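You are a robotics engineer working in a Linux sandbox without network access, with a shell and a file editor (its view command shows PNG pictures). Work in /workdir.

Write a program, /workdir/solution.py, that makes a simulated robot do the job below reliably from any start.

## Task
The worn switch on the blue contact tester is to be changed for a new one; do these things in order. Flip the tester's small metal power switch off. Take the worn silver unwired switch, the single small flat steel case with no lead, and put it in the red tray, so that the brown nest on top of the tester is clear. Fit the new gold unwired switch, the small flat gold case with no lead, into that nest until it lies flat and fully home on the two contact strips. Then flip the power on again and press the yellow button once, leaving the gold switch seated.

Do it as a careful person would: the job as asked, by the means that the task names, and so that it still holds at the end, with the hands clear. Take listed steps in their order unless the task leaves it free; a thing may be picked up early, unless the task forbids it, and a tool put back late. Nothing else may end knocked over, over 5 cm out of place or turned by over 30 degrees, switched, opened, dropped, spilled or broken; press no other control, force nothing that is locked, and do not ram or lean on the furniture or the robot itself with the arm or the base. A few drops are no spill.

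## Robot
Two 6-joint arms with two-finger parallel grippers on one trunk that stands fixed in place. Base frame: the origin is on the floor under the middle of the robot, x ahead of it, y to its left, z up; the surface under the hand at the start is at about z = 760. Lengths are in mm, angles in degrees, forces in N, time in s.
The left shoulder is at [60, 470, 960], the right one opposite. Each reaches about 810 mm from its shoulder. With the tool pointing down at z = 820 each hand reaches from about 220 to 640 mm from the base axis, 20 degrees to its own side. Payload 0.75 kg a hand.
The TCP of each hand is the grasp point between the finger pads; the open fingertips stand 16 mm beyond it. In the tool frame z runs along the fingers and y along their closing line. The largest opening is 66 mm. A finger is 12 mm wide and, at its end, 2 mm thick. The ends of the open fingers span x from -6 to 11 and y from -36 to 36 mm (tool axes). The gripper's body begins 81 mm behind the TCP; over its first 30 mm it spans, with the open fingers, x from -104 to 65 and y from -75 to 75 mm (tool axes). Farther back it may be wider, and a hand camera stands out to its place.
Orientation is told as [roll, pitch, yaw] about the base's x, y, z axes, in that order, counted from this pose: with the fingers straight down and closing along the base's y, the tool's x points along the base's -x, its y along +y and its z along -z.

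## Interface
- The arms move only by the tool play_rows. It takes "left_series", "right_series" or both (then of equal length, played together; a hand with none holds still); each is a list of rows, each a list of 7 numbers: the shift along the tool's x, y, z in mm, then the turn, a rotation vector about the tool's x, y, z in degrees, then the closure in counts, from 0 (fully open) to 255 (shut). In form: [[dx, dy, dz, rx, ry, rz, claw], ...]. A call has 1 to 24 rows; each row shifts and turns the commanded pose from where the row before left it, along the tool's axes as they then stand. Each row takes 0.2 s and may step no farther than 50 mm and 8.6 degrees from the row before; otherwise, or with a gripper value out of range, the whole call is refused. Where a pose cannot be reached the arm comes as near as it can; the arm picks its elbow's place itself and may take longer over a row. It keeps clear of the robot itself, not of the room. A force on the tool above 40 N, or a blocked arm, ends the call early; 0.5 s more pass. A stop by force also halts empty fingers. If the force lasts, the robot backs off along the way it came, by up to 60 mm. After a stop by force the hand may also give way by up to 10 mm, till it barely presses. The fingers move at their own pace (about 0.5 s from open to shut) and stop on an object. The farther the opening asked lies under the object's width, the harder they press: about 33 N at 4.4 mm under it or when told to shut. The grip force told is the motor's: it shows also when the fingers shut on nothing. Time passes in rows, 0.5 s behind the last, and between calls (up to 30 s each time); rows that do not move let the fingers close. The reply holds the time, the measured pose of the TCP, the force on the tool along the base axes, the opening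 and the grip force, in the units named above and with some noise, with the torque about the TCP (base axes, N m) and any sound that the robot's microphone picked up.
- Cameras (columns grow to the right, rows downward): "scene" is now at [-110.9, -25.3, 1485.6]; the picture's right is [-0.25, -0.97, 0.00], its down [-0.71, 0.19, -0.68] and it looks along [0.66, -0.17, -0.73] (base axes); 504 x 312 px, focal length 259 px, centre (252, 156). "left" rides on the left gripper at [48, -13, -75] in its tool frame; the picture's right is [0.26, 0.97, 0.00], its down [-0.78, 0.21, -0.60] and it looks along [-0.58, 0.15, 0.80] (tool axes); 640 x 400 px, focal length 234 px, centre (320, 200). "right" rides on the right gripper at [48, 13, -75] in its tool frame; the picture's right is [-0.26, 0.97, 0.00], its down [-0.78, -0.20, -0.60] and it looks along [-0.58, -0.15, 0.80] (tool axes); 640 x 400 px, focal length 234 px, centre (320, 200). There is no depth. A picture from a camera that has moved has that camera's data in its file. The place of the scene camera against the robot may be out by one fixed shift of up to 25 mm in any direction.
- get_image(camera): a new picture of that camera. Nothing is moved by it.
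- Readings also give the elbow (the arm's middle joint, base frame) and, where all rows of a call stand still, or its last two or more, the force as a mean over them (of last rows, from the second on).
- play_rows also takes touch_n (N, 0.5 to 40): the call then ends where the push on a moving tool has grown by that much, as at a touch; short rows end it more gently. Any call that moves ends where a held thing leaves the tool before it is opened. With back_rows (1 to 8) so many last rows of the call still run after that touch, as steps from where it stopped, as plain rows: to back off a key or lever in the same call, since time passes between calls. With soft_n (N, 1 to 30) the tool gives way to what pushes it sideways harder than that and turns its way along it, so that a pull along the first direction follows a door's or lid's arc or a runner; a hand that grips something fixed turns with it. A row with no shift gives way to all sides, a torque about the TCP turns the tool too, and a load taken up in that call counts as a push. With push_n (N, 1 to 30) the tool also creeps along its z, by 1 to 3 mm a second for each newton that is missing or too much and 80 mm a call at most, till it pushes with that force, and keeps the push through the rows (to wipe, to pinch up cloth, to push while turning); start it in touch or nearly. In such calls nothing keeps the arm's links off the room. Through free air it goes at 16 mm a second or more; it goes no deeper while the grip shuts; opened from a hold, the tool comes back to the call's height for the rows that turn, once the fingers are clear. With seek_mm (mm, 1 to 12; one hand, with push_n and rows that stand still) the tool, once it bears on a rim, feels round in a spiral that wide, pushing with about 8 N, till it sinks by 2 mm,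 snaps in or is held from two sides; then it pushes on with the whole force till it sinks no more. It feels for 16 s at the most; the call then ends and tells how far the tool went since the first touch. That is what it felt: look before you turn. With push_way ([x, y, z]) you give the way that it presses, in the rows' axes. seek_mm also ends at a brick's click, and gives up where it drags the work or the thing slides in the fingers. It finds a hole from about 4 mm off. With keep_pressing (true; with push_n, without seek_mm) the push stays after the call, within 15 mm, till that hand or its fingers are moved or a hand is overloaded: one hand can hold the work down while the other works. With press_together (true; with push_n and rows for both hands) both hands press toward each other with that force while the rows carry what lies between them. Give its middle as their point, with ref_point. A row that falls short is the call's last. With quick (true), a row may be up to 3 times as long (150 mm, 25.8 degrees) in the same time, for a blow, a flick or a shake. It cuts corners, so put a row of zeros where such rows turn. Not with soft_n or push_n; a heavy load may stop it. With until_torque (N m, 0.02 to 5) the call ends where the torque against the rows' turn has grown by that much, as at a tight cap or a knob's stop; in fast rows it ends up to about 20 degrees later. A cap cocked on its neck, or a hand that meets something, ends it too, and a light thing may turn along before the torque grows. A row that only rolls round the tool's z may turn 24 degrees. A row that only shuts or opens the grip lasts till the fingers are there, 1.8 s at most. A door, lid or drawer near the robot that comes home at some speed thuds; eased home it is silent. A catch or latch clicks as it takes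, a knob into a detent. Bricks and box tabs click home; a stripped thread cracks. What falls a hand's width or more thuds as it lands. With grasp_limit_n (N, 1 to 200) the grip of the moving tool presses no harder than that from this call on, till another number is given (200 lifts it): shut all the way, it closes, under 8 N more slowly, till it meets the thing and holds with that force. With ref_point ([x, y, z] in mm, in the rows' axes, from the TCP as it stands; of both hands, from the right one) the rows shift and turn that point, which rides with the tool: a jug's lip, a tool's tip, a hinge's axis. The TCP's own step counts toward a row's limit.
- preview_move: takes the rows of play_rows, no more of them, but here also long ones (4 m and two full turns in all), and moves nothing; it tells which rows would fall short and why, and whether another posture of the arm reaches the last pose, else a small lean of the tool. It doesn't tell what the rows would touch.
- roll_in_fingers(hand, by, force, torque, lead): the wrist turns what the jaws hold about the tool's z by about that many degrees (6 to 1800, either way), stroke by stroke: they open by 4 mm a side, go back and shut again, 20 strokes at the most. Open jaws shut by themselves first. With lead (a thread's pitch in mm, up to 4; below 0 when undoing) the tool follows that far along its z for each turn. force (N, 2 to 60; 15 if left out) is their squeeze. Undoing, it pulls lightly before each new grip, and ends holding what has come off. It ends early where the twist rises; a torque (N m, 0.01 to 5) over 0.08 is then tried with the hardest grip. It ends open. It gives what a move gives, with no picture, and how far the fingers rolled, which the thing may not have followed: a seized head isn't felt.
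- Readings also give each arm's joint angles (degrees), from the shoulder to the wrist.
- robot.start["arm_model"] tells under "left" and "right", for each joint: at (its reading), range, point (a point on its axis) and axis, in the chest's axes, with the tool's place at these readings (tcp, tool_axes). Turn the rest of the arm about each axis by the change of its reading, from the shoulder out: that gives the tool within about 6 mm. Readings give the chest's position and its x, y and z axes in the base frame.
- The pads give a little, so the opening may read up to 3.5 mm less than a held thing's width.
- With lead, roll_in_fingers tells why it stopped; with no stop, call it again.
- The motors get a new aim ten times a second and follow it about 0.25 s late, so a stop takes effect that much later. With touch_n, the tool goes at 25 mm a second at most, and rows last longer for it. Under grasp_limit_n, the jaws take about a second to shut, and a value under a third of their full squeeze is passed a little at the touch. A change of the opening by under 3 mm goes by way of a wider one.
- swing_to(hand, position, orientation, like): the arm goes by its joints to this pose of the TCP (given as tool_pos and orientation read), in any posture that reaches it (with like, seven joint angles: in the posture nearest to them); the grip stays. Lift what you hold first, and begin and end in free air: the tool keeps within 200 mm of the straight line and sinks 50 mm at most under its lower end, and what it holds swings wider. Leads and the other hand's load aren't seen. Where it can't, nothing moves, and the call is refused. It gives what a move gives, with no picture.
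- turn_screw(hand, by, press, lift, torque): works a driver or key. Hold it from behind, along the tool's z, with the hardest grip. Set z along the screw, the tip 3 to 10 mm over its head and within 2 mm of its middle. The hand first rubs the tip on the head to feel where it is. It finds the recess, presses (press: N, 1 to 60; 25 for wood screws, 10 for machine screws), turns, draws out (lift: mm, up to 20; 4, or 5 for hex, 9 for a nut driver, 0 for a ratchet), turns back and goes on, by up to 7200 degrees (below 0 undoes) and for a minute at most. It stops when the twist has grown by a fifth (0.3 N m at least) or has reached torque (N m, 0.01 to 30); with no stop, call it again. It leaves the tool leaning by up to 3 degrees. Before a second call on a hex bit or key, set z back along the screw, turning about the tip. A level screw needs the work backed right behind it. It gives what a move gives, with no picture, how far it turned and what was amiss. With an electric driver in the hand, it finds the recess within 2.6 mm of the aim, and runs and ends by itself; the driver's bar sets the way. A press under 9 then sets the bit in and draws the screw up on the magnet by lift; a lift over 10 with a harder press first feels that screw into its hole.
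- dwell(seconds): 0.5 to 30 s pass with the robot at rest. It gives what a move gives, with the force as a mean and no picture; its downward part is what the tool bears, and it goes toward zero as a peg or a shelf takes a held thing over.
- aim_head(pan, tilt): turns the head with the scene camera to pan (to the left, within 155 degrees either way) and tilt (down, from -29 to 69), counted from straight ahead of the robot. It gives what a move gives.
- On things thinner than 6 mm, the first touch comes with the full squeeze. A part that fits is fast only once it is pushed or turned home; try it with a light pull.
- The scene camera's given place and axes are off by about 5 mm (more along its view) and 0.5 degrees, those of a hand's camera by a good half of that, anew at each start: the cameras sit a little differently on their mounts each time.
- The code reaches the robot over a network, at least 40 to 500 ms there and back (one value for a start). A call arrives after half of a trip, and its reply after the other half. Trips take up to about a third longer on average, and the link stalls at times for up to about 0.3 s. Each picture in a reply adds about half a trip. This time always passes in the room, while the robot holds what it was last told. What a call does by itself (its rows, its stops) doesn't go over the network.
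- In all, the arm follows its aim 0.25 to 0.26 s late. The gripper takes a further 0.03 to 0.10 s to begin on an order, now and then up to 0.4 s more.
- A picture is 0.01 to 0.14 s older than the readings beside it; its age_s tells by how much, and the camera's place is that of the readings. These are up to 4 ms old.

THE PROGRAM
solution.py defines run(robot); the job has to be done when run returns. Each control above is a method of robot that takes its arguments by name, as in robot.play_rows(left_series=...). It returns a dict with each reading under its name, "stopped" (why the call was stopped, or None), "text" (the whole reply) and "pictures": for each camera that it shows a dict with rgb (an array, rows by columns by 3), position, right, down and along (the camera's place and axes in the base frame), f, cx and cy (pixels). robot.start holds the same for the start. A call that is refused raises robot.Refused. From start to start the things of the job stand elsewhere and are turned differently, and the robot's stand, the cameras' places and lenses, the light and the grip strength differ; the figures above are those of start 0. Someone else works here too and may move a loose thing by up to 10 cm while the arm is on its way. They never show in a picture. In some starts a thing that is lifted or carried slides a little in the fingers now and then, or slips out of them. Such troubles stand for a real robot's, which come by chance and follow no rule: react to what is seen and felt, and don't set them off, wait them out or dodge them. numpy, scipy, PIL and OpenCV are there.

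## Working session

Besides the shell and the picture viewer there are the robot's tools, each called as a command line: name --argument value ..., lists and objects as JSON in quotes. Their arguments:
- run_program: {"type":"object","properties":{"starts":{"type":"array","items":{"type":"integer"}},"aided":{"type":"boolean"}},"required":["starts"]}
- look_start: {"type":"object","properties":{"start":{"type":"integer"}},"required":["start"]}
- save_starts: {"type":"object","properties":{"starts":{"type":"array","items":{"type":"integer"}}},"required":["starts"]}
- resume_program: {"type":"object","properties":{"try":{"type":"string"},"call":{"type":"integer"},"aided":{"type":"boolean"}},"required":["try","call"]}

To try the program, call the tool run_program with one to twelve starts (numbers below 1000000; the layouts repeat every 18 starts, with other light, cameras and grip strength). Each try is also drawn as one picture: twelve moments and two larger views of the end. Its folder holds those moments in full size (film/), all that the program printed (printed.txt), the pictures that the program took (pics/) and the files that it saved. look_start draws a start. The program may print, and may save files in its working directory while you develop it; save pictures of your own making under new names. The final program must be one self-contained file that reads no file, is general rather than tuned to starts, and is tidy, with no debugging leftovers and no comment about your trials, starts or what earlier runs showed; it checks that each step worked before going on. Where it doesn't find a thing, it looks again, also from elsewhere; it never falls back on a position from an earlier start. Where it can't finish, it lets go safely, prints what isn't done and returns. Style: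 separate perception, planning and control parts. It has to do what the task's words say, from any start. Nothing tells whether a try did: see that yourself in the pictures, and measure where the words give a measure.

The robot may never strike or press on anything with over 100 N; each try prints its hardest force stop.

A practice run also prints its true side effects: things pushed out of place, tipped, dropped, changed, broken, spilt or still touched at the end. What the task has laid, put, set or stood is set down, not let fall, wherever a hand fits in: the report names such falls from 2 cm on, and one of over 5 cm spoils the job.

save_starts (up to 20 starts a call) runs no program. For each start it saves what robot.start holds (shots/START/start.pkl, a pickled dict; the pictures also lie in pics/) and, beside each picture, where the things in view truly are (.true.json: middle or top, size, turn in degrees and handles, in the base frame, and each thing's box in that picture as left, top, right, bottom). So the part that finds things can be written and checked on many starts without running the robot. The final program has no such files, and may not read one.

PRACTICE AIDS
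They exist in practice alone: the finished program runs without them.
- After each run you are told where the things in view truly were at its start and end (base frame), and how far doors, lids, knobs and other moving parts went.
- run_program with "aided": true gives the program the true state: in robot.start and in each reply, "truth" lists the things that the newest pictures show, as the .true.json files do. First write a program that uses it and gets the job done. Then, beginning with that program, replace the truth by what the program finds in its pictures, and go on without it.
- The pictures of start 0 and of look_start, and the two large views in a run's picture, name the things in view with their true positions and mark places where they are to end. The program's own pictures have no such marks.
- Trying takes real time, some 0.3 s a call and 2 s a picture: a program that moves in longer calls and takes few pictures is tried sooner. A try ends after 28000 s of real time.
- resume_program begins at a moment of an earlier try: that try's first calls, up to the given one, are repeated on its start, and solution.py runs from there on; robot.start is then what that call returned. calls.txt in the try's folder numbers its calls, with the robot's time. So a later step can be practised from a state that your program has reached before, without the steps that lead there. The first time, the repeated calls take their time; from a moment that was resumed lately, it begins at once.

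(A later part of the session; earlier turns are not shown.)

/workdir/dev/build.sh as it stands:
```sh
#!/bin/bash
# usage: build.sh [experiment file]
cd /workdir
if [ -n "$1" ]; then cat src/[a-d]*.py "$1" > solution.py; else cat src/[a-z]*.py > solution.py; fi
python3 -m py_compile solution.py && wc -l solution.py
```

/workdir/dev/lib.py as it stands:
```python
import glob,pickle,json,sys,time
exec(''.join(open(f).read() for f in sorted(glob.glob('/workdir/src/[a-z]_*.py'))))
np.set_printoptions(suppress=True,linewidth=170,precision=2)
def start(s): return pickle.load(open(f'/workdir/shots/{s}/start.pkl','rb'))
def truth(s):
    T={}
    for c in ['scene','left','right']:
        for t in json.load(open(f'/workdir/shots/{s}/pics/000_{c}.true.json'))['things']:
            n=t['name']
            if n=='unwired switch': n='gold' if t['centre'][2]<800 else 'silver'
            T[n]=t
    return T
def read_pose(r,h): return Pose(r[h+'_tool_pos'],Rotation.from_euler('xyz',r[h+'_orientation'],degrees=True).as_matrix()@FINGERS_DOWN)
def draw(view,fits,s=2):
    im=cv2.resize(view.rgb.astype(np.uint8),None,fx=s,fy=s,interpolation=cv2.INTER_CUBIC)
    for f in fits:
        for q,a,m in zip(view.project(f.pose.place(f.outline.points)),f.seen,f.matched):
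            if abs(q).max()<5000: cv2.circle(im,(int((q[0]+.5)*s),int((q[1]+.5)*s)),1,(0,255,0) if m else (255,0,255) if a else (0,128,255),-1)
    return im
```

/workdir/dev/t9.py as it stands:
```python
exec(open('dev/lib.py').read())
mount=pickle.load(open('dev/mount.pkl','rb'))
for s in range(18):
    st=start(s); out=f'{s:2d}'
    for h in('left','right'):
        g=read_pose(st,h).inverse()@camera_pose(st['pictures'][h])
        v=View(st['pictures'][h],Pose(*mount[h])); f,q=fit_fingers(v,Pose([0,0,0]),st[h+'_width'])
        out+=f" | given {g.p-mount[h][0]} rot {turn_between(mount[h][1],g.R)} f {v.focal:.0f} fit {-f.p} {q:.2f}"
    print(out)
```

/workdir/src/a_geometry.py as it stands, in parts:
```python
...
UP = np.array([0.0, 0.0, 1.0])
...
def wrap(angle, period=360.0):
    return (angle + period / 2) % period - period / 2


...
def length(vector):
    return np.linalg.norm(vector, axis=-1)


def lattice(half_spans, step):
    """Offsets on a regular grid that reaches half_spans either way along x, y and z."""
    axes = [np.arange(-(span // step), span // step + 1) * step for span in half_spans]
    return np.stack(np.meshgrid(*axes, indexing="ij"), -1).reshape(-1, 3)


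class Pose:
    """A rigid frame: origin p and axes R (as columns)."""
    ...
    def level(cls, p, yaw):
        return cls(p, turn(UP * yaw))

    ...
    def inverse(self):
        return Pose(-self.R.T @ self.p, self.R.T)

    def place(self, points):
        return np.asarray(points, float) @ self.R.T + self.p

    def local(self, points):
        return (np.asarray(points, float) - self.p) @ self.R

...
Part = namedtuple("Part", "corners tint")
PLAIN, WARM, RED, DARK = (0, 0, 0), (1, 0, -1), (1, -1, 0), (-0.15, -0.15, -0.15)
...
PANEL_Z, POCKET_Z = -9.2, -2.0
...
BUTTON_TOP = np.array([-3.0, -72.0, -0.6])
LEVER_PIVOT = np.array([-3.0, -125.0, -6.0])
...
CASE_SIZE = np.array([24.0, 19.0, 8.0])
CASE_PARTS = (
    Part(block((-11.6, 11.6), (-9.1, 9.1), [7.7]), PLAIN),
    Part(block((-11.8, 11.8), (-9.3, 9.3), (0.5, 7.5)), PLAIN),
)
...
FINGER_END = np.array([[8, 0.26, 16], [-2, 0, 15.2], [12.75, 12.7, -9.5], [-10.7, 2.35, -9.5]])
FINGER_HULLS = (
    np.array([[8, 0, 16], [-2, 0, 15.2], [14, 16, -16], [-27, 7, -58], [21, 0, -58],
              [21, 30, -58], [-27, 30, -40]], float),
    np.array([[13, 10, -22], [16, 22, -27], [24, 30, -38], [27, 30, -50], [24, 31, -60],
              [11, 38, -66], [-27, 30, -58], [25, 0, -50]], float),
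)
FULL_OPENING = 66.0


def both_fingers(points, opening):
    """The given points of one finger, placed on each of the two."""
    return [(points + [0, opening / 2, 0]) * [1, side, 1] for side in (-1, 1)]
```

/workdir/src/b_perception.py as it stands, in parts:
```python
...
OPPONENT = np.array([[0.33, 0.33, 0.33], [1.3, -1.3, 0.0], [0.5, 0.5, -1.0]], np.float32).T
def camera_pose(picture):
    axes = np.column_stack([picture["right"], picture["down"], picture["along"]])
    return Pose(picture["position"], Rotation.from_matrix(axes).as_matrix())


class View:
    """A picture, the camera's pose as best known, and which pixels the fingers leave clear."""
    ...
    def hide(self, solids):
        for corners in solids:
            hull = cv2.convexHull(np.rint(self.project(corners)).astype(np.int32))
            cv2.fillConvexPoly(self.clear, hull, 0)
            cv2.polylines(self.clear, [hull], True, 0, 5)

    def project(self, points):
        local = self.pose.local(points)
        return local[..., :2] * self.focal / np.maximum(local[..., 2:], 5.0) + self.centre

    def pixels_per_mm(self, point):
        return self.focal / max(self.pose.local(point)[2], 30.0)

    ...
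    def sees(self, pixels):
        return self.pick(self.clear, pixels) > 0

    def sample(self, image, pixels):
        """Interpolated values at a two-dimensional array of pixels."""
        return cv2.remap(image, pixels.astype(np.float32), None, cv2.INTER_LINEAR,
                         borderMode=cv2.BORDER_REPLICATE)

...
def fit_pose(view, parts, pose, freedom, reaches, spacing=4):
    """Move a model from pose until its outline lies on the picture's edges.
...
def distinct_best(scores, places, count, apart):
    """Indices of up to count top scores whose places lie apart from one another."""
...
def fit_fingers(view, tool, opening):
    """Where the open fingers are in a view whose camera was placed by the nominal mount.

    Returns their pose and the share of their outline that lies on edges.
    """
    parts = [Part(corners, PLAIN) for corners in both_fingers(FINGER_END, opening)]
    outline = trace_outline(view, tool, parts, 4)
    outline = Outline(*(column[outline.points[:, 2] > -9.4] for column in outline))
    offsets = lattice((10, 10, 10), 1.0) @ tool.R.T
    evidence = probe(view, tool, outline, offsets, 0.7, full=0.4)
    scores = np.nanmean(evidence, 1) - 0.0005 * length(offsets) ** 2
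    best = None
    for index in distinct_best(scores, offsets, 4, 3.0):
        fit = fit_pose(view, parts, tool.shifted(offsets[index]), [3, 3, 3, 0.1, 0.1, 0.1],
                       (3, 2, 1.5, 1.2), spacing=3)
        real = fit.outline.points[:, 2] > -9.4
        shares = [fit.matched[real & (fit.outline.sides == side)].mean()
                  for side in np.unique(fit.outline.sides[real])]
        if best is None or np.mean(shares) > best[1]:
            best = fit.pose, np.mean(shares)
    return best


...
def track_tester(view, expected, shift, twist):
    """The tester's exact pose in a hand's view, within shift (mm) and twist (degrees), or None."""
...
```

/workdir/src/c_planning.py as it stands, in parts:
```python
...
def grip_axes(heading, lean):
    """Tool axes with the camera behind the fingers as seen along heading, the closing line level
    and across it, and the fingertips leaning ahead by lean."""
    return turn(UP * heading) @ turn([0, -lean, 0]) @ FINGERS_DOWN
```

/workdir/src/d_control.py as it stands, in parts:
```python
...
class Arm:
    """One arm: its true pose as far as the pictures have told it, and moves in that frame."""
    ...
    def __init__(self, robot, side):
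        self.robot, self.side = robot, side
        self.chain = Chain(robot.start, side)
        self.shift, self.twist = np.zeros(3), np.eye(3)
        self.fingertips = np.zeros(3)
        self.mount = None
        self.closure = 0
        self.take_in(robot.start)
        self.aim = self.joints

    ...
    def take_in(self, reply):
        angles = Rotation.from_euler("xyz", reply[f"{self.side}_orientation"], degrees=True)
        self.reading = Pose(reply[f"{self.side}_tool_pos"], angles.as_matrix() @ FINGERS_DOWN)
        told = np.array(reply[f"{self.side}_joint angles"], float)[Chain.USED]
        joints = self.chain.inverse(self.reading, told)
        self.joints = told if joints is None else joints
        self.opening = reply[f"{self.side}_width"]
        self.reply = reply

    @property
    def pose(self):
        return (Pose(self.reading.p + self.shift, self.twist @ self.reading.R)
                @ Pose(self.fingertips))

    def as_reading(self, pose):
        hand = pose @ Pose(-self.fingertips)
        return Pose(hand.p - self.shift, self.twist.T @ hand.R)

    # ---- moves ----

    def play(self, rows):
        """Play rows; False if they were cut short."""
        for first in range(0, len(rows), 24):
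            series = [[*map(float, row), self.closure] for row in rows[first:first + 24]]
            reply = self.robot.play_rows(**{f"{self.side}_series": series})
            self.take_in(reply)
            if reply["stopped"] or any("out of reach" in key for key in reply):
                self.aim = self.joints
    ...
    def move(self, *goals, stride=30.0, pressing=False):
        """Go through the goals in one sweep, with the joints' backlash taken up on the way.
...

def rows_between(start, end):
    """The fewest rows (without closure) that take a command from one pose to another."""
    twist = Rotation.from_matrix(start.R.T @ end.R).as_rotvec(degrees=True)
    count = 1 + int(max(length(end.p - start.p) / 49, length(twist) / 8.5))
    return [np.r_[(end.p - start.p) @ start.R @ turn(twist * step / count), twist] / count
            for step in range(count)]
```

```bash
cd /workdir && cat > dev/t10.py <<'EOF'
exec(open('dev/lib.py').read())
L=pickle.load(open('runs/005_start0/log.pkl','rb'))['log']+pickle.load(open('runs/006_start0/log.pkl','rb'))['log']
for h in('left','right'):
    E=[e for e in L if e['h']==h]
    M=[read_pose(e['r'],h).inverse()@camera_pose(e['pic']) for e in E]
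    print(h,np.median([m.p for m in M],0),np.std([m.p for m in M],0))
    mount=Pose(np.median([m.p for m in M],0),Rotation.from_matrix([m.R for m in M]).mean().as_matrix())
    E=[e for e in E if e['r'][h+'_width']>65]
    print(len(E),[e['r'][h+'_width'] for e in E][:10])
    st=start(0)['pictures'][h]
    for n in [0,1,2,3,5,len(E)]:
        pic=dict(st); pic['rgb']=np.mean([st['rgb']]+[e['pic']['rgb'] for e in E[:n]],0)
        v=View(pic,mount); f,q=fit_fingers(v,Pose([0,0,0]),66); print(n,f.p,round(q,2))
    for e in E[:12]:
        v=View(e['pic'],mount); f,q=fit_fingers(v,Pose([0,0,0]),66); print('   ',f.p,round(q,2))
    cv2.imwrite(f'dev/{h}.png',cv2.resize(pic['rgb'][::-1,::-1,::-1].astype(np.uint8),None,fx=1.2,fy=1.2))
cv2.imwrite('dev/a.png',np.hstack([cv2.imread('dev/left.png'),cv2.imread('dev/right.png')]))
EOF
python3 dev/t10.py
```

```text
left [ 48.69 -12.86 -73.89] [0.36 0.28 0.75]
47 [66.0, 66.0, 66.0, 66.0, 66.0, 66.0, 65.7, 65.7, 66.0, 66.0]
0 [ 5.25 -2.63  3.97] 0.77
1 [ 6.85 -1.76 -0.41] 0.72
2 [ 5.18 -2.75  4.06] 0.74
3 [ 5.18 -2.71  4.08] 0.76
5 [ 5.19 -2.7   4.06] 0.8
47 [ 5.76 -2.39  2.31] 0.71
    [ 5.32 -2.66  3.63] 0.63
    [ 6.58 -1.83 -1.25] 0.66
    [ 6.69 -1.86 -0.  ] 0.7
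    [ 5.58 -2.47  2.88] 0.56
    [ 4.63 -3.    5.65] 0.59
    [ 6.63 -1.84 -1.56] 0.64
    [ 6.6  -1.74  0.34] 0.74
    [ 6.6  -1.77  0.33] 0.66
    [ 6.53 -1.82 -1.19] 0.65
    [ 6.55 -1.82 -1.17] 0.63
    [ 6.49 -1.78 -0.99] 0.69
    [ 5.2  -2.72  4.08] 0.66
right [ 47.24  11.96 -73.97] [0.55 0.38 0.8 ]
4 [66.0, 66.0, 66.0, 66.0]
0 [-2.05 -1.08 -0.22] 0.74
1 [-2.01 -0.99 -0.65] 0.92
2 [-2.1  -0.96 -0.93] 0.84
3 [-2.05 -0.97 -0.86] 0.94
5 [-2.04 -0.99 -0.63] 0.98
4 [-2.04 -0.99 -0.63] 0.98
    [-2.17 -1.01 -0.82] 0.85
    [-2.05 -1.01 -0.39] 0.74
    [-2.03 -1.06 -0.22] 0.7
    [-2.16 -1.   -0.61] 0.99
```

View /workdir/dev/a.png

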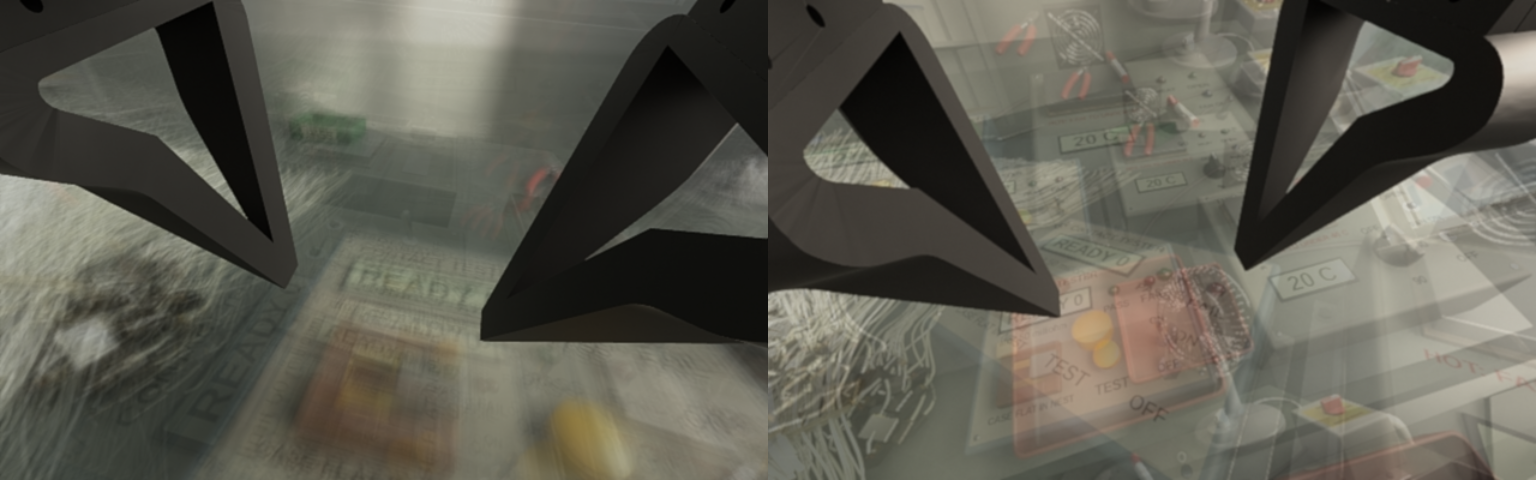

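```bash
cd /workdir && cat > dev/t11.py <<'EOF'
exec(open('dev/lib.py').read())
L=pickle.load(open('runs/005_start0/log.pkl','rb'))['log']+pickle.load(open('runs/006_start0/log.pkl','rb'))['log']
h='left'
E=[e for e in L if e['h']==h]
M=[read_pose(e['r'],h).inverse()@camera_pose(e['pic']) for e in E]
mount=Pose(np.median([m.p for m in M],0),Rotation.from_matrix([m.R for m in M]).mean().as_matrix())
E=[e for e in E if e['r'][h+'_width']>65]
pic=dict(E[0]['pic']); pic['rgb']=np.mean([e['pic']['rgb'] for e in E],0)
v=View(pic,mount); ims=[]
parts=[Part(c,PLAIN) for c in both_fingers(FINGER_END,66)]
for p in ([5.2,-2.7,4.06],[6.55,-1.8,-1.2]):
    f=fit_pose(v,parts,Pose(p),[3,3,3,.1,.1,.1],(2,1.5,1.2),3); print(f.pose.p,f.matched.sum())
    v2=View(pic,mount); v2.rgb=np.clip(v2.rgb*2,0,255)
    ims.append(draw(v2,[f],4)[::-1,::-1,::-1][550:1250,300:2300])
cv2.imwrite('dev/a.png',cv2.resize(np.vstack(ims),None,fx=.8,fy=.8,interpolation=cv2.INTER_AREA))
EOF
python3 dev/t11.py
```

```text
[ 5.22 -2.7   3.99] 69
[ 6.6  -1.85 -1.5 ] 68
```

View /workdir/dev/a.png

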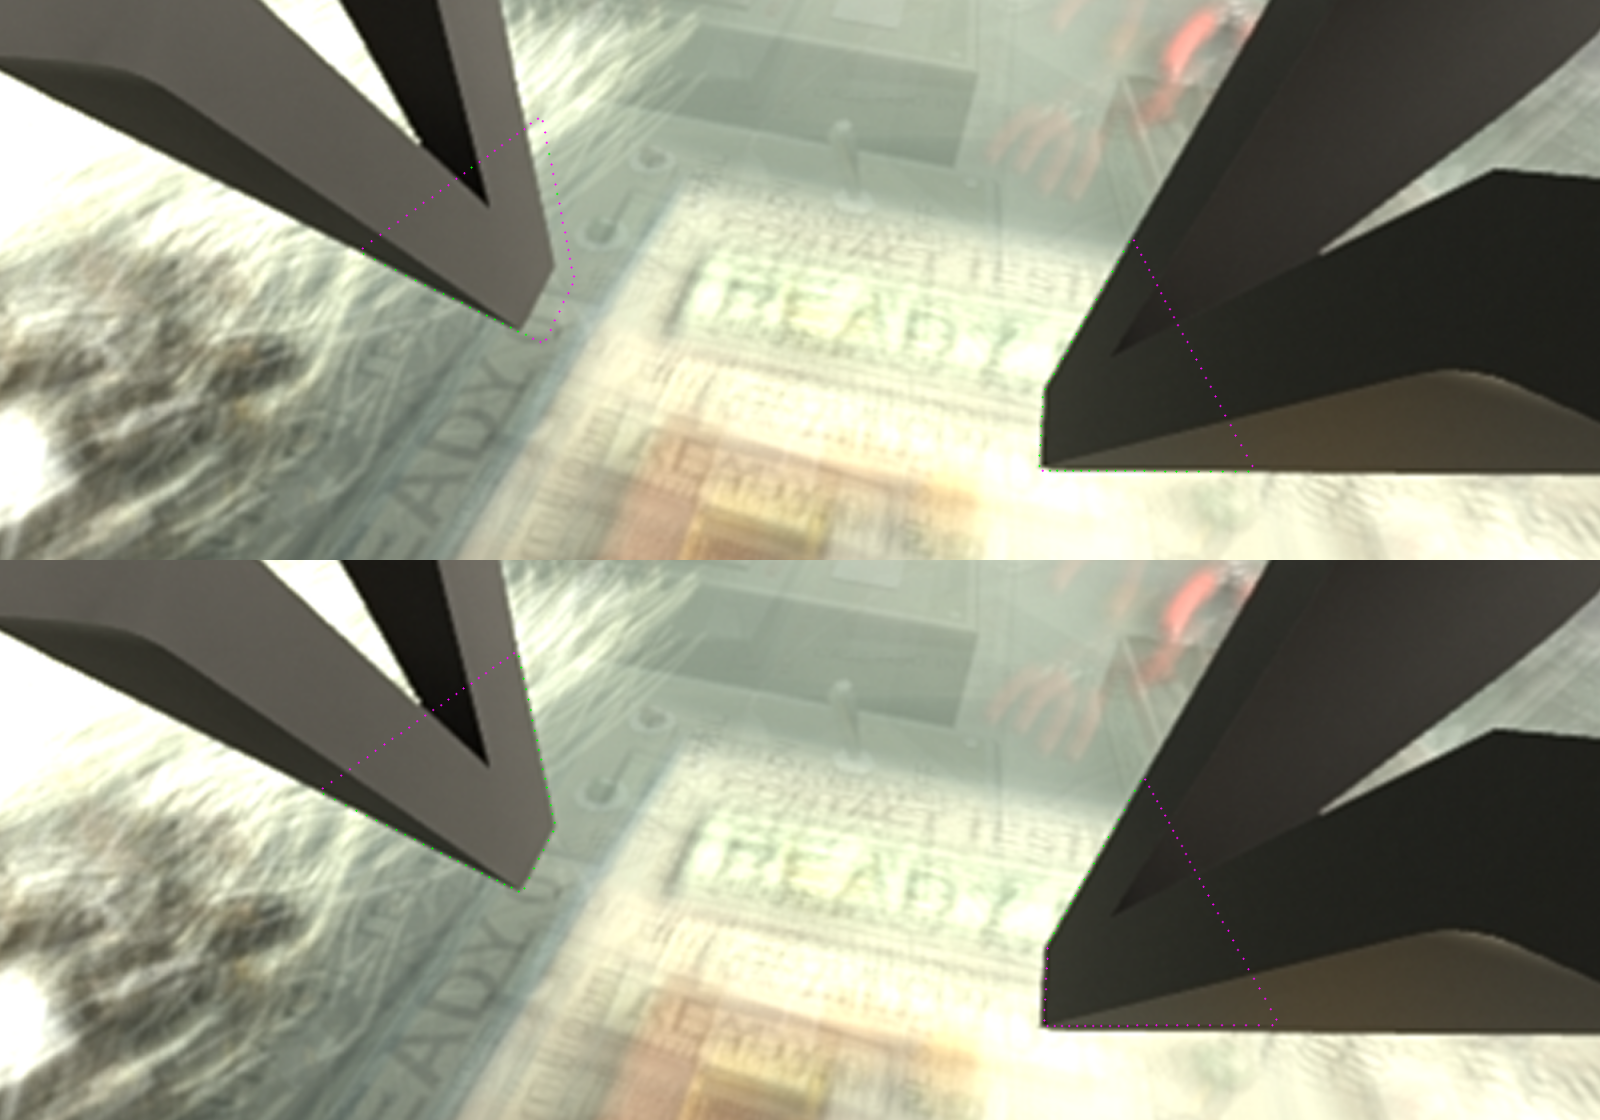

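```bash
cd /workdir && python3 - <<'EOF'
s=open('src/b_perception.py').read()
s=s.replace("[3, 3, 3, 0.1, 0.1, 0.1],\n                       (3, 2, 1.5, 1.2), spacing=3)","[3, 3, 3, 0.4, 0.4, 0.4],\n                       (6, 4, 3, 2, 2), spacing=3)")
open('src/b_perception.py','w').write(s)
EOF
python3 dev/t10.py; python3 dev/t9.py | sed -E 's/given \[[^]]*\] rot \[[^]]*\] f 234//g'
```

```text
left [ 48.69 -12.86 -73.89] [0.36 0.28 0.75]
47 [66.0, 66.0, 66.0, 66.0, 66.0, 66.0, 65.7, 65.7, 66.0, 66.0]
0 [ 5.23 -2.62  4.  ] 0.85
1 [ 6.7  -1.68 -0.85] 0.87
2 [ 6.73 -1.67 -0.9 ] 0.9
3 [ 6.72 -1.69 -0.92] 0.9
5 [ 6.73 -1.69 -0.95] 0.98
47 [ 6.73 -1.69 -0.98] 1.0
    [ 6.74 -1.65 -0.98] 0.96
    [ 6.7  -1.71 -0.94] 0.97
    [ 6.72 -1.74 -0.89] 0.98
    [ 6.7  -1.72 -0.83] 0.88
    [ 6.68 -1.68 -0.75] 0.97
    [ 6.78 -1.69 -1.07] 0.97
    [ 6.6  -1.9   1.06] 0.84
    [ 6.54 -1.69 -0.22] 0.99
    [ 6.72 -1.67 -0.84] 0.94
    [ 6.73 -1.68 -0.85] 0.97
    [ 6.69 -1.68 -0.71] 0.97
    [ 6.75 -1.72 -1.01] 1.0
right [ 47.24  11.96 -73.97] [0.55 0.38 0.8 ]
4 [66.0, 66.0, 66.0, 66.0]
0 [-2.12 -1.13 -0.54] 0.98
1 [-2.07 -1.07 -0.74] 0.99
2 [-2.05 -1.06 -0.78] 1.0
3 [-2.05 -1.07 -0.76] 1.0
5 [-2.06 -1.06 -0.76] 1.0
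4 [-2.06 -1.06 -0.76] 1.0
    [-2.08 -1.1  -0.76] 0.97
    [-2.03 -1.07 -0.51] 0.95
    [-2.07 -1.14 -0.69] 1.0
    [-2.11 -1.04 -0.59] 1.0
 0 |  fit [-6.16  1.64  0.5 ] 0.86 |  fit [0.89 0.18 1.85] 0.98
 1 |  fit [ 2.   -1.88 -4.83] 0.92 |  fit [ 2.49  3.7  -4.26] 0.93
 2 |  fit [ 2.6  -0.03 -7.  ] 0.95 |  fit [0.14 1.5  0.1 ] 0.98
 3 |  fit [ 2.66 -2.01 -5.44] 0.97 |  fit [-1.22 -0.56  0.92] 0.97
 4 |  fit [-4.72  0.29  2.67] 0.98 |  fit [-2.83 -3.24 -0.54] 0.99
 5 |  fit [ 0.36  3.24 -0.59] 0.92 |  fit [ 2.03 -0.39  2.92] 1.00
 6 |  fit [ 0.03  0.69 -3.49] 1.00 |  fit [ 0.72 -2.08  2.2 ] 0.93
 7 |  fit [-1.82 -1.34  2.18] 0.98 |  fit [-1.94  2.77  0.4 ] 0.98
 8 |  fit [-0.87 -2.05  0.21] 0.87 |  fit [ 0.62 -1.46  0.43] 0.98
 9 |  fit [ 0.25  1.35 -4.27] 1.00 |  fit [-0.64 -1.65  1.9 ] 0.99
10 |  fit [-0.69  1.35 -2.74] 0.96 |  fit [-0.88  1.9   0.01] 0.96
11 |  fit [ 3.58 -0.27 -3.97] 0.91 |  fit [2.94 0.69 4.32] 0.97
12 |  fit [-0.55 -0.84 -2.48] 0.99 |  fit [ 1.01 -2.64 -1.09] 0.99
13 |  fit [-0.82  3.24  1.46] 0.94 |  fit [ 1.03 -2.14 -0.39] 0.94
14 |  fit [-0.64  1.5  -2.97] 0.94 |  fit [1.04 1.15 0.77] 0.97
15 |  fit [1.31 1.97 1.69] 0.95 |  fit [-2.16 -1.14 -1.74] 0.98
16 |  fit [-0.24 -1.79 -2.88] 0.95 |  fit [ 1.05  0.77 -1.  ] 0.98
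17 |  fit [-1.13 -2.46 -6.39] 1.00 |  fit [-4.02  3.62  2.6 ] 0.94
```

```bash
cd /workdir && cat >> src/b_perception.py <<'EOF'


# ---- the switch cases ------------------------------------------------------------------

def case_like_places(view, centre, span, count):
    """Rough poses of even rectangles of a case's size that lie on the level of centre."""
    grid = lattice((span + 15, span + 15, 0), 1.5)
    grid = grid.reshape(round(len(grid) ** 0.5), -1, 3)
    colours = cv2.GaussianBlur(view.log, (0, 0), 0.7) @ OPPONENT
    found = []
    for yaw in range(0, 180, 10):
        places = Pose.level(centre, yaw).place(grid)
        pixels = view.project(places + CASE_SIZE[2] * UP)
        plan = view.sample(colours, pixels)
        face = cv2.blur(plan, (9, 13))
        rough = np.sqrt(abs(cv2.blur(plan ** 2, (9, 13)) - face ** 2).sum(-1))
        ends, flanks = cv2.blur(plan, (9, 1)), cv2.blur(plan, (1, 13))
        rims = [np.roll(ends, step, 0) for step in (-9, 9)]
        rims += [np.roll(flanks, step, 1) for step in (-7, 7)]
        contrasts = np.array([length(rim - face) for rim in rims])
        contrasts /= contrasts + 0.12 + 3 * rough
        score = contrasts.mean(0) + contrasts.min(0)
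        score *= (cv2.blur(view.sees(pixels) * 1.0, (9, 13)) > 0.9) & (length(grid) <= span)
        peaks = (score == maximum_filter(score, 7)) & (score > 0.4)
        found += zip(score[peaks], (Pose.level(place, yaw) for place in places[peaks]))
    scores, places = [score for score, _ in found], np.array([pose.p for _, pose in found])
    return [found[index] for index in distinct_best(scores, places, count, 10.0)]


def fit_case(view, pose, freedom):
    """The case model drawn onto the edges near pose, and how well it lies on them (0 to 1)."""
    scale = view.pixels_per_mm(pose.p)
    reaches = np.maximum(scale * np.array([3.0, 2.0, 1.4, 1.0, 1.0]), 1.6)
    fit = fit_pose(view, CASE_PARTS, pose, freedom, reaches, spacing=max(1.5, 1.2 * scale))
    return fit, fit.matched.sum() / max(fit.seen.sum(), 0.6 * len(fit.seen))


def warmth(view, case):
    """How much redder than blue a case's top face is, as a logarithm; NaN if it is hidden."""
    colour = view.colour(case.place(lattice((8, 6, 0), 2.0) + CASE_SIZE[2] * UP))
    return np.nan if colour is None else np.log((colour[0] + 8) / (colour[2] + 8))
EOF
cat > dev/t12.py <<'EOF'
exec(open('dev/lib.py').read())
W=Pose([500,82,832]); ims=[]
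L=pickle.load(open(f'runs/005_start0/log.pkl','rb'))['log']
for i,e in enumerate(L[:22]):
    h=e['h']; cp=camera_pose(e['pic']); v=View(e['pic'],cp); tool=read_pose(e['r'],h)
    ft=tool@Pose({'left':(6.7,-1.7,-1),'right':(-2,-1,-.8)}[h])
    v.hide([ft.place(c) for hull in FINGER_HULLS for c in both_fingers(hull,e['r'][h+'_width'])])
    f=track_tester(v,W,25,7)
    if f is not None and i!=15: C=W@f.pose.inverse()
    v.pose=C@v.pose
    c,span,tr=((500,82,832),40,(500,65,832)) if i<12 or i>17 else ((340,80,760),150,(340,50,760))
    t0=time.time(); P=case_like_places(v,np.array(c,float),span,4); dt=time.time()-t0
    out=f'{i} t{dt:.1f}'; fits=[]
    for sc,p in P:
        f,q=fit_case(v,p,[4,4,3,3,3,15]); fits.append(f)
        out+=f" | {sc:.2f} q{q:.2f} {np.round(f.pose.p-tr,1)} {wrap(f.pose.yaw-90,180):.0f} w{warmth(v,f.pose):.2f}"
    print(out)
    q=v.project(np.array(tr,float)).astype(int)*4; im=np.pad(draw(v,fits,4),((200,200),(200,200),(0,0)))
    ims.append(cv2.resize(im[q[1]:q[1]+400,q[0]:q[0]+400][::-1,::-1,::-1],(260,260),interpolation=cv2.INTER_AREA) if (q>0).all() and q[1]<1600 else np.zeros((260,260,3),np.uint8))
while len(ims)%6: ims.append(ims[0]*0)
cv2.imwrite('dev/a.png',np.vstack([np.hstack(ims[i:i+6]) for i in range(0,len(ims),6)]))
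EOF
python3 dev/t12.py | tr -s ' '
```

```text
0 t0.0 | 1.08 q0.61 [0.4 1.5 0.4] 0 w0.02 | 0.66 q0.35 [-17.4 31.2 0.1] -32 w0.63 | 0.65 q0.34 [30.7 25.5 0. ] -49 w0.16 | 0.65 q0.28 [13.1 2.8 -0.1] 18 w0.54
1 t0.0 | 1.15 q0.62 [0.5 1.4 0.9] 0 w0.02 | 0.70 q0.26 [ 8.9 34.4 -0. ] 71 w0.69 | 0.67 q0.31 [-13.5 34.9 -0.3] -69 w0.71 | 0.67 q0.34 [13.7 3.1 -0.1] 16 w0.57
2 t0.0 | 1.40 q0.91 [-0.2 -0.5 2. ] -0 w0.03 | 0.68 q0.34 [27.9 21.1 -0. ] -37 w0.17 | 0.64 q0.25 [ 6.3 35.4 0. ] 72 w0.64 | 0.63 q0.29 [-1.4 55.8 0.5] 54 w0.18
3 t0.0 | 1.03 q0.70 [0.5 1.2 0.3] 0 w0.04 | 0.66 q0.25 [15.1 4.5 -0.3] 25 w0.50 | 0.64 q0.30 [30. 26.4 -0.7] 39 w0.17 | 0.63 q0.33 [29.1 37.5 -0.2] -42 w0.16
4 t0.0 | 1.44 q0.79 [-0.3 1.3 2.4] 0 w0.06 | 0.72 q0.22 [-16.8 -18.8 0.2] 31 w0.18 | 0.63 q0.33 [26.8 21.7 0.2] 27 w0.16 | 0.63 q0.37 [ 9.7 32.5 1.4] 37 w0.69
5 t0.0 | 1.12 q0.96 [-0.1 -0.1 2.7] 0 w0.04 | 0.65 q0.26 [-14.9 -19.2 0.7] 29 w0.18 | 0.64 q0.24 [13.3 1.9 0. ] 16 w0.57 | 0.56 q0.46 [29.3 -3. -1.9] 89 w0.17
6 t0.0 | 1.36 q0.85 [0.6 0.4 1.4] 1 w0.06 | 0.82 q0.23 [29.2 -9.6 0.2] 72 w0.17 | 0.79 q0.41 [ 7.1 -23.2 0.8] 2 w0.19 | 0.68 q0.33 [13.8 34. -0.5] 20 w0.51
7 t0.0 | 0.69 q0.28 [-28.5 -11.1 0.6] -79 w0.17 | 0.67 q0.32 [27.6 37. -0.4] -43 w0.15 | 0.66 q0.44 [ 9. 41.7 -1.7] 73 w0.39 | 0.62 q0.34 [-35.7 29.1 -0.1] -31 w0.16
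8 t0.0 | 1.37 q0.90 [0.5 1. 0.6] 2 w0.07 | 0.75 q0.27 [ 11.6 -18.7 -0.9] -68 w0.16 | 0.70 q0.29 [-20.4 -16.4 0. ] 13 w0.17 | 0.69 q0.30 [20.8 51.6 0.4] 28 w0.16
9 t0.0 | 1.39 q0.68 [ 1.9 0.5 -1.8] 1 w0.04 | 0.68 q0.29 [ 3.6 56.9 0.6] 66 w0.19 | 0.68 q0.70 [-12.4 33.5 -1.6] 90 w0.70 | 0.64 q0.72 [ 7.9 23.6 1. ] 0 w0.83
10 t0.0 | 1.15 q0.91 [ 1. 0.6 -0. ] -3 w-0.01 | 0.62 q0.31 [ -8.3 -22.5 0.2] -31 w0.19 | 0.61 q0.64 [23.2 16.8 -1.5] 5 w0.16 | 0.54 q0.60 [23.8 -4. -2. ] -3 w0.16
11 t0.0 | 0.60 q0.52 [-22.2 0.9 -4. ] -7 w0.64 | 0.60 q0.49 [-19. 32.9 -2.2] -49 w0.53 | 0.55 q0.36 [-17.9 18.7 -1.9] 28 w0.58 | 0.55 q0.48 [-27.6 24.4 -0.5] 32 w0.43
12 t0.2 | 1.14 q0.85 [ 2.4 -0.2 0.7] 0 w0.53 | 0.69 q0.61 [ 98.6 -30.8 -0.2] -23 w0.02 | 0.67 q0.59 [ 4.5 173.2 -0.1] -0 w0.24 | 0.66 q0.69 [ 87.1 -25.9 0.3] -22 w0.01
13 t0.2 | 1.31 q0.99 [ 1.1 -0.3 1.9] -0 w0.52 | 0.68 q0.48 [-14. 166.2 -0.9] 50 w0.02 | 0.68 q0.30 [ 6.9 -98.5 -0.6] -55 w0.04 | 0.67 q0.45 [ 96.6 -37. 0.1] -30 w0.03
14 t0.3 | 1.12 q0.62 [-7.6 3. -0.3] -0 w0.58 | 0.84 q0.48 [ 4.1 166.7 -0.3] -10 w0.10 | 0.72 q0.47 [ 26. 169.4 -0.1] -38 w0.21 | 0.71 q0.61 [ 15.8 144. 0.3] -20 w0.08
15 t0.2 | 1.42 q0.97 [-2.3 2.7 -2. ] 0 w0.60 | 0.83 q0.55 [ 2.8 164.5 0.4] -81 w0.20 | 0.70 q0.53 [-17.5 174.6 1.6] 69 w0.15 | 0.70 q0.46 [ 20.7 148.7 0.5] -26 w0.16
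16 t0.2 | 1.18 q0.23 [-131.3 1.9 0.1] -9 w0.05 | 0.87 q0.25 [-142.2 -3.3 0.3] -41 w0.07 | 0.87 q0.20 [ 47.9 -97.6 -0.7] -20 w0.06 | 0.86 q0.27 [ -68.7 -104.1 1. ] 29 w0.05
17 t0.2 | 1.12 q0.79 [ 3.9 -0.4 2.1] 0 w0.56 | 0.81 q0.59 [ 6.3 169.3 1.1] -24 w0.14 | 0.77 q0.62 [ 24.1 143.2 0. ] -41 w0.03 | 0.72 q0.52 [ 36. 170.7 0.5] 53 w0.25
18 t0.0 | 1.38 q0.74 [ 0.6 -1. 1.2] -1 w0.03 | 0.67 q0.23 [-16.2 29.1 0.1] -43 w0.71 | 0.64 q0.25 [27.4 45.2 -0.1] -52 w0.20 | 0.64 q0.20 [-9.3 49.3 0. ] -44 w0.21
19 t0.0 | 0.64 q0.37 [25.3 -1.6 0.2] -21 w0.21 | 0.59 q0.33 [-40.8 12.4 -0.3] 28 w0.21 | 0.54 q0.24 [-32.3 -4.8 -0.4] -31 w0.20 | 0.50 q0.50 [ 25. -14.4 0.1] 0 w0.21
20 t0.0
21 t0.0 | 1.36 q0.83 [-0.1 -1.3 1.3] -1 w0.07 | 0.79 q0.55 [23.8 29.8 -0.3] 4 w0.21 | 0.70 q0.49 [-19.8 -17.9 0.7] -6 w0.71 | 0.69 q0.21 [ 3.9 24.6 -0.2] 62 w0.68
```

View /workdir/dev/a.png

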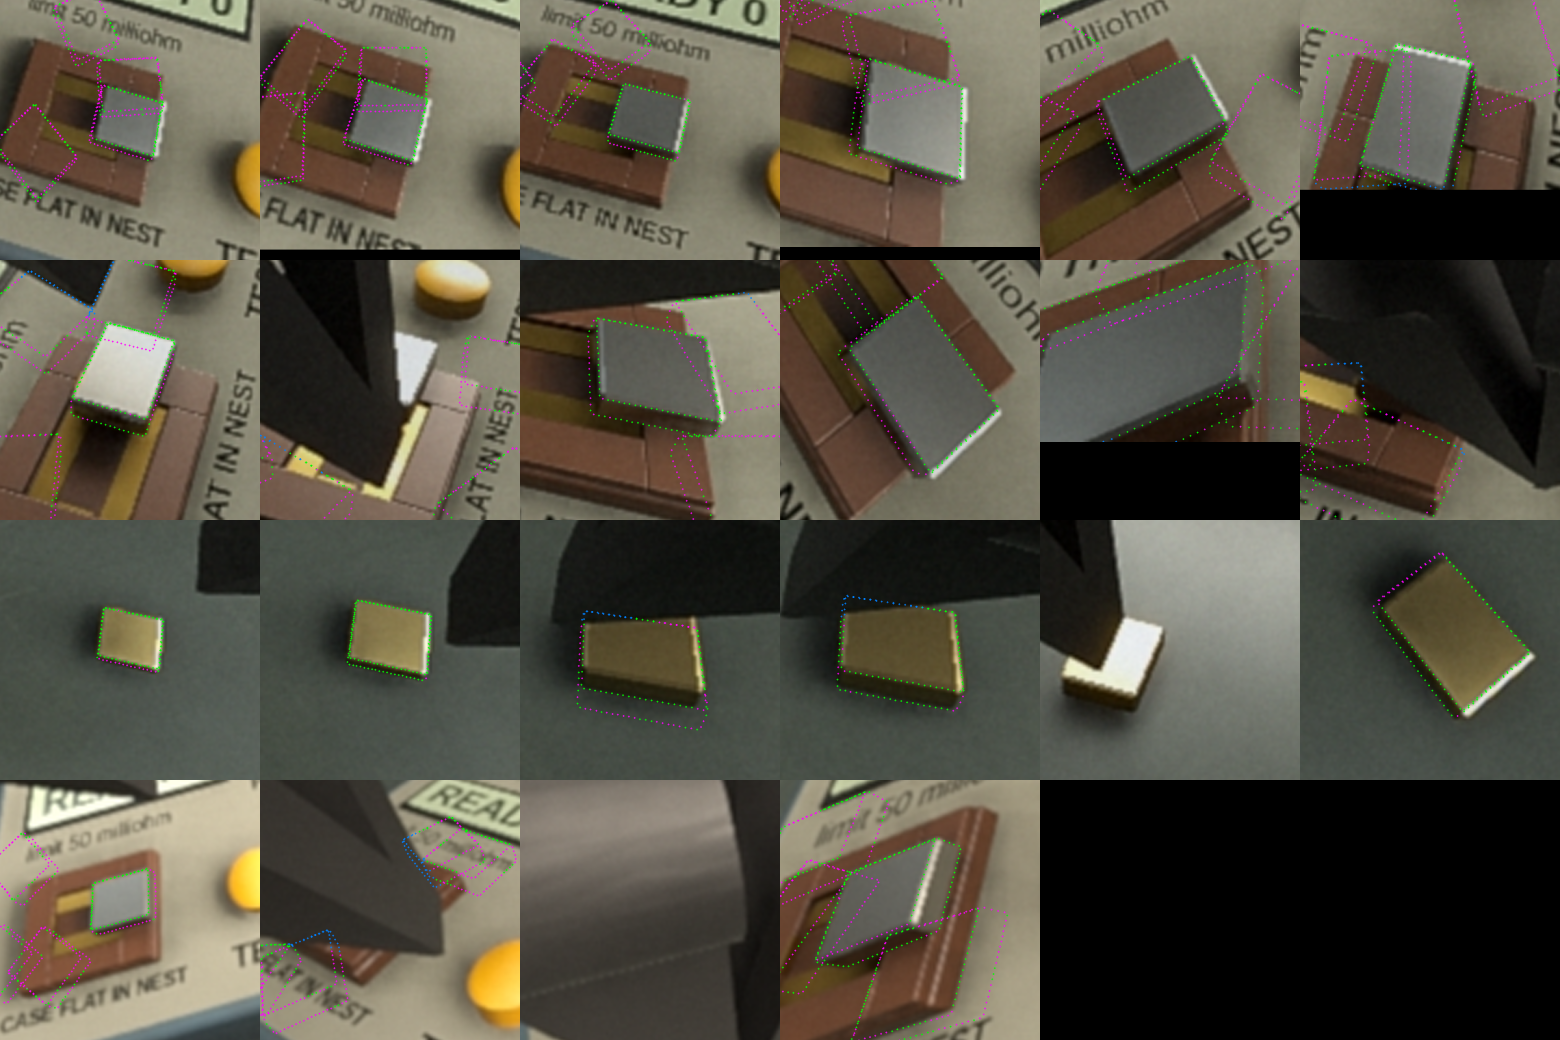

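```bash
cd /workdir && python3 - <<'EOF'
s=open('src/d_control.py').read()
s=s.replace('''        self.mount = None
''','''        self.mount, self.portraits = None, []
''')
s=s.replace('''    @property
    def pose(self):
        return (Pose(self.reading.p + self.shift, self.twist @ self.reading.R)
                @ Pose(self.fingertips))
''','''    @property
    def hand(self):
        """The frame that carries the camera; the fingers stand a little off it."""
        return Pose(self.reading.p + self.shift, self.twist @ self.reading.R)

    @property
    def pose(self):
        return self.hand @ Pose(self.fingertips)
''')
s=s.replace('''    # ---- moves ----
''','''    def correct(self, error):
        """Take on a correction that carries where the hand was thought to be to where it is."""
        hand = error @ self.hand
        self.shift, self.twist = hand.p - self.reading.p, hand.R @ self.reading.R.T

    def look(self):
        if self.mount is None:
            self.take_in(self.robot.dwell(seconds=2.0))
        picture = self.robot.get_image(camera=self.side)["pictures"][self.side]
        if self.mount is None:
            self.mount = self.reading.inverse() @ camera_pose(picture)
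        self.reading = camera_pose(picture) @ self.mount.inverse()
        if self.closure == 0 and len(self.portraits) < 5:
            self.find_fingers(picture)
        view = View(picture, self.hand @ self.mount)
        view.hide([self.pose.place(finger) for hull in FINGER_HULLS
                   for finger in both_fingers(hull, self.opening)])
        return view

    def find_fingers(self, picture):
        """In the mean of several pictures the room blurs while the open fingers stay sharp."""
        self.portraits.append(picture["rgb"])
        blend = View({**picture, "rgb": np.mean(self.portraits, axis=0)}, self.mount)
        fingers, share = fit_fingers(blend, Pose([0, 0, 0]), FULL_OPENING)
        if share > 0.7:
            self.fingertips = fingers.place(TIP) - TIP

    # ---- moves ----
''')
s=s.replace('''

def rows_between''','''
    def settle(self, goal, across=1.2, upright=2.0, tries=5):
        """Move to a goal and correct until the tool is within these distances of it."""
        for _ in range(tries):
            self.move(goal)
            miss = self.pose.p - goal.p
            if length(miss[:2]) <= across and abs(miss[2]) <= upright:
                return True
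        return False

    def grip(self, opening):
        self.closure = round(255 * (1 - opening / FULL_OPENING))
        self.play([np.zeros(6)])


def rows_between''')
open('src/d_control.py','w').write(s)
s=open('src/a_geometry.py').read()
s=s.replace("FULL_OPENING = 66.0\n","FULL_OPENING = 66.0\nTIP = np.array([3.0, 0.0, 16.0])\n")
open('src/a_geometry.py','w').write(s)
s=open('src/b_perception.py').read()
s=s.replace("distinct_best(scores, offsets, 4, 3.0):\n        fit = fit_pose(view, parts","distinct_best(scores, offsets, 6, 3.0):\n        fit = fit_pose(view, parts")
open('src/b_perception.py','w').write(s)
EOF
cat > dev/expB.py <<'EOF'

def at(point,R,local=TIP): return Pose(np.array(point,float)-R@local,R)
def run(robot):
    np.set_printoptions(suppress=True,linewidth=170,precision=1)
    import pickle; log=[]
    L,R=Arm(robot,'left'),Arm(robot,'right')
    W=Pose([500,82,832])
    R.move(Pose([270,-350,1060],grip_axes(0,0)))
    def see(a,shift=8,tag=''):
        v=a.look(); f=track_tester(v,W,shift,max(3,shift/4))
        if f is not None:
            e=W@f.pose.inverse(); p0=a.pose.p; a.correct(e); v.pose=e@v.pose
        print(len(log),tag,'see',None if f is None else (a.pose.p-p0,f.matched.sum(),f.seen.sum()),'tip',W.local(a.pose.place(TIP)),'fing',a.fingertips,'mount',(a.reading.inverse()@a.reading@a.mount).p)
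        log.append(dict(rgb=v.rgb.astype(np.uint8),pose=(v.pose.p,v.pose.R),tool=(a.pose.p,a.pose.R),tag=tag))
    def st(a,tag):
        r=a.reply; print('   ',tag,W.local(a.pose.place(TIP)),'F',r[a.side+'_force'],'w',r[a.side+'_width'],r['stopped'],[ (k,r[k]) for k in r if 'sound' in k], [ (t['name'][:12],t['now']) for t in r.get('truth',[]) if 'now' in t and 'test' in t['name']])
    a=L
    a.move(at(W.place([0,-40,150]),grip_axes(0,10))); see(a,30)
    a.move(at(W.place([0,-40,70]),grip_axes(0,10))); see(a,12)
    a.move(at(W.place([20,-60,40]),grip_axes(-30,10))); see(a,12)
    a.grip(0)
    for ln in (0,15,28):
        Rg=grip_axes(-20,ln); p=np.array([25,-50,PANEL_Z])
        a.settle(at(W.place(p+[0,0,25]),Rg)); see(a)
        a.settle(at(W.place(p+[0,0,6]),Rg)); see(a)
        for d in (-4,-8,-8) if ln==0 else (-8,):
            q=W.local(a.pose.place(TIP)); a.move(at(W.place([q[0],q[1],PANEL_Z+d]),Rg),pressing=True); st(a,f'press {d}')
        see(a,tag='touch')
        a.move(at(W.place(p+[0,0,25]),Rg)); st(a,'up')
    # toggle
    a.grip(30); Rg=grip_axes(-55,28); n=-Rg[:,1] if Rg[0,1]<0 else Rg[:,1]
    def pad(x,z): 
        return at(W.place(LEVER_PIVOT+[x,0,z])-15*n,Rg,np.array([3,0,10.]))
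    for sgn in (1,-1):
        if sgn<0: n=-n
        a.settle(pad(sgn*15,45)); see(a,tag='over lever')
        a.settle(pad(sgn*15,18)); see(a,tag='by lever')
        for x in (6,2,-2,-5):
            a.move(pad(sgn*x,18),pressing=True); st(a,f'x{x}'); 
        print(a.reply['text'])
        see(a,tag='pushed')
        a.move(pad(sgn*3,20),pad(sgn*3,50)); 
        a.move(at(W.place([0,-40,70]),grip_axes(-10,10))); see(a,tag='after')
    a.grip(0); Rg=grip_axes(-30,20)
    a.settle(at(W.place(BUTTON_TOP+[0,0,8]),Rg)); see(a,tag='over button')
    for d in (-2,-6,-10,-14):
        q=W.local(a.pose.place(TIP)); a.move(at(W.place([q[0],q[1],d]),Rg),pressing=True); st(a,f'press {d}'); see(a)
    a.move(at(W.place(BUTTON_TOP+[0,0,40]),Rg)); a.grip(66);  a.move(at(W.place([0,-40,70]),grip_axes(-10,10))); see(a,tag='after')
    robot.dwell(seconds=10); see(a)
    pickle.dump(log,open('log.pkl','wb'))
EOF
dev/build.sh dev/expB.py
```

```text
709 solution.py
```

run_program --starts '[0]' --aided true

```text
start 0: the program crashed; ended at 3 s after 1 calls; force stops 0; side effects: none; picture: runs/009_start0/film.png
truly, at the start (base frame, mm): tester power switch middle [501.0, -43.0, 839.0], turned to 18.0 degrees (shut -18.0, open 18.0); unwired switch middle [500.0, 65.0, 836.0], turned -90.0 degrees; red parts tray top [320.0, -170.0, 763.0], turned -90.0 degrees; unwired switch middle [340.0, 50.0, 764.0], turned -90.0 degrees; tester nest top [500.0, 82.0, 830.0], turned -90.0 degrees; test button middle [497.0, 10.0, 827.0], slid to -0.0 (shut 0.0, open 4.0); parts tray middle [320.0, -170.0, 780.0], turned -90.0 degrees; wired switch middle [314.0, 399.0, 843.0], turned -47.0 degrees; heat dial middle [514.0, -281.0, 845.0], turned to 0.0 degrees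 (shut 0.0, open 180.0); switch bunch middle [473.0, 380.0, 789.0], turned -90.0 degrees; switch bunch middle [536.0, 332.0, 805.0], turned -90.0 degrees; white sleeve bunch middle [475.0, 408.0, 822.0], turned -87.0 degrees; wired switch middle [327.0, 450.0, 805.0], turned -159.0 degrees; steel case middle [267.0, 431.0, 764.0], turned -110.0 degrees; wired switch middle [346.0, 494.0, 858.0], turned -72.0 degrees; switch bunch middle [463.0, 459.0, 821.0], turned -90.0 degrees
truly, at the end (base frame, mm): unwired switch middle [500.0, 65.0, 836.0], turned -90.0 degrees; red parts tray top [320.0, -170.0, 763.0], turned -90.0 degrees; unwired switch middle [340.0, 50.0, 764.0], turned -90.0 degrees; tester nest top [500.0, 82.0, 830.0], turned -90.0 degrees; test button middle [497.0, 10.0, 827.0], slid to -0.0 (shut 0.0, open 4.0); cooling fan switch middle [510.0, -336.0, 852.0], turned to -18.0 degrees (shut -18.0, open 18.0); heat dial middle [514.0, -281.0, 845.0], turned to 0.0 degrees (shut 0.0, open 180.0); parts tray middle [320.0, -170.0, 780.0], turned -90.0 degrees; wired switch middle [314.0, 399.0, 843.0], turned -47.0 degrees; switch bunch middle [473.0, 380.0, 789.0], turned -90.0 degrees; switch bunch middle [536.0, 332.0, 805.0], turned -90.0 degrees; white sleeve bunch middle [475.0, 408.0, 822.0], turned -87.0 degrees; wired switch middle [327.0, 450.0, 805.0], turned -159.0 degrees; steel case middle [267.0, 431.0, 764.0], turned -110.0 degrees; wired switch middle [346.0, 494.0, 858.0], turned -72.0 degrees; switch bunch middle [463.0, 459.0, 821.0], turned -90.0 degrees
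truly, parts that move: tester power switch turns from -18 (shut) to 18 (open) degrees: 18 at the start, 18 to 18 on the way, 18 at the end; test button slides from 0 (shut) to 4 (open) mm: -0 at the start, -0 to -0 on the way, -0 at the end; heat dial turns from 0 (shut) to 180 (open) degrees: 0 at the start, 0 to 0 on the way, 0 at the end; cooling fan switch turns from -18 (shut) to 18 (open) degrees: -18 at the start, -18 to -18 on the way, -18 at the end
Traceback (most recent call last):
  File "solution.py", line 677, in run
    a.move(at(W.place([0,-40,150]),grip_axes(0,10))); see(a,30)
    ~~~~~~^^^^^^^^^^^^^^^^^^^^^^^^^^^^^^^^^^^^^^^^^^
  File "solution.py", line 629, in move
    for posture in self.trace([self.as_reading(goal) for goal in goals], stride):
                   ~~~~~~~~~~^^^^^^^^^^^^^^^^^^^^^^^^^^^^^^^^^^^^^^^^^^^^^^^^^^^
  File "solution.py", line 606, in trace
    raise Trouble(f"the {self.side} hand cannot reach {goal.p.round()}")
<run_path>.Trouble: the left hand cannot reach [500.  42. 998.]
```

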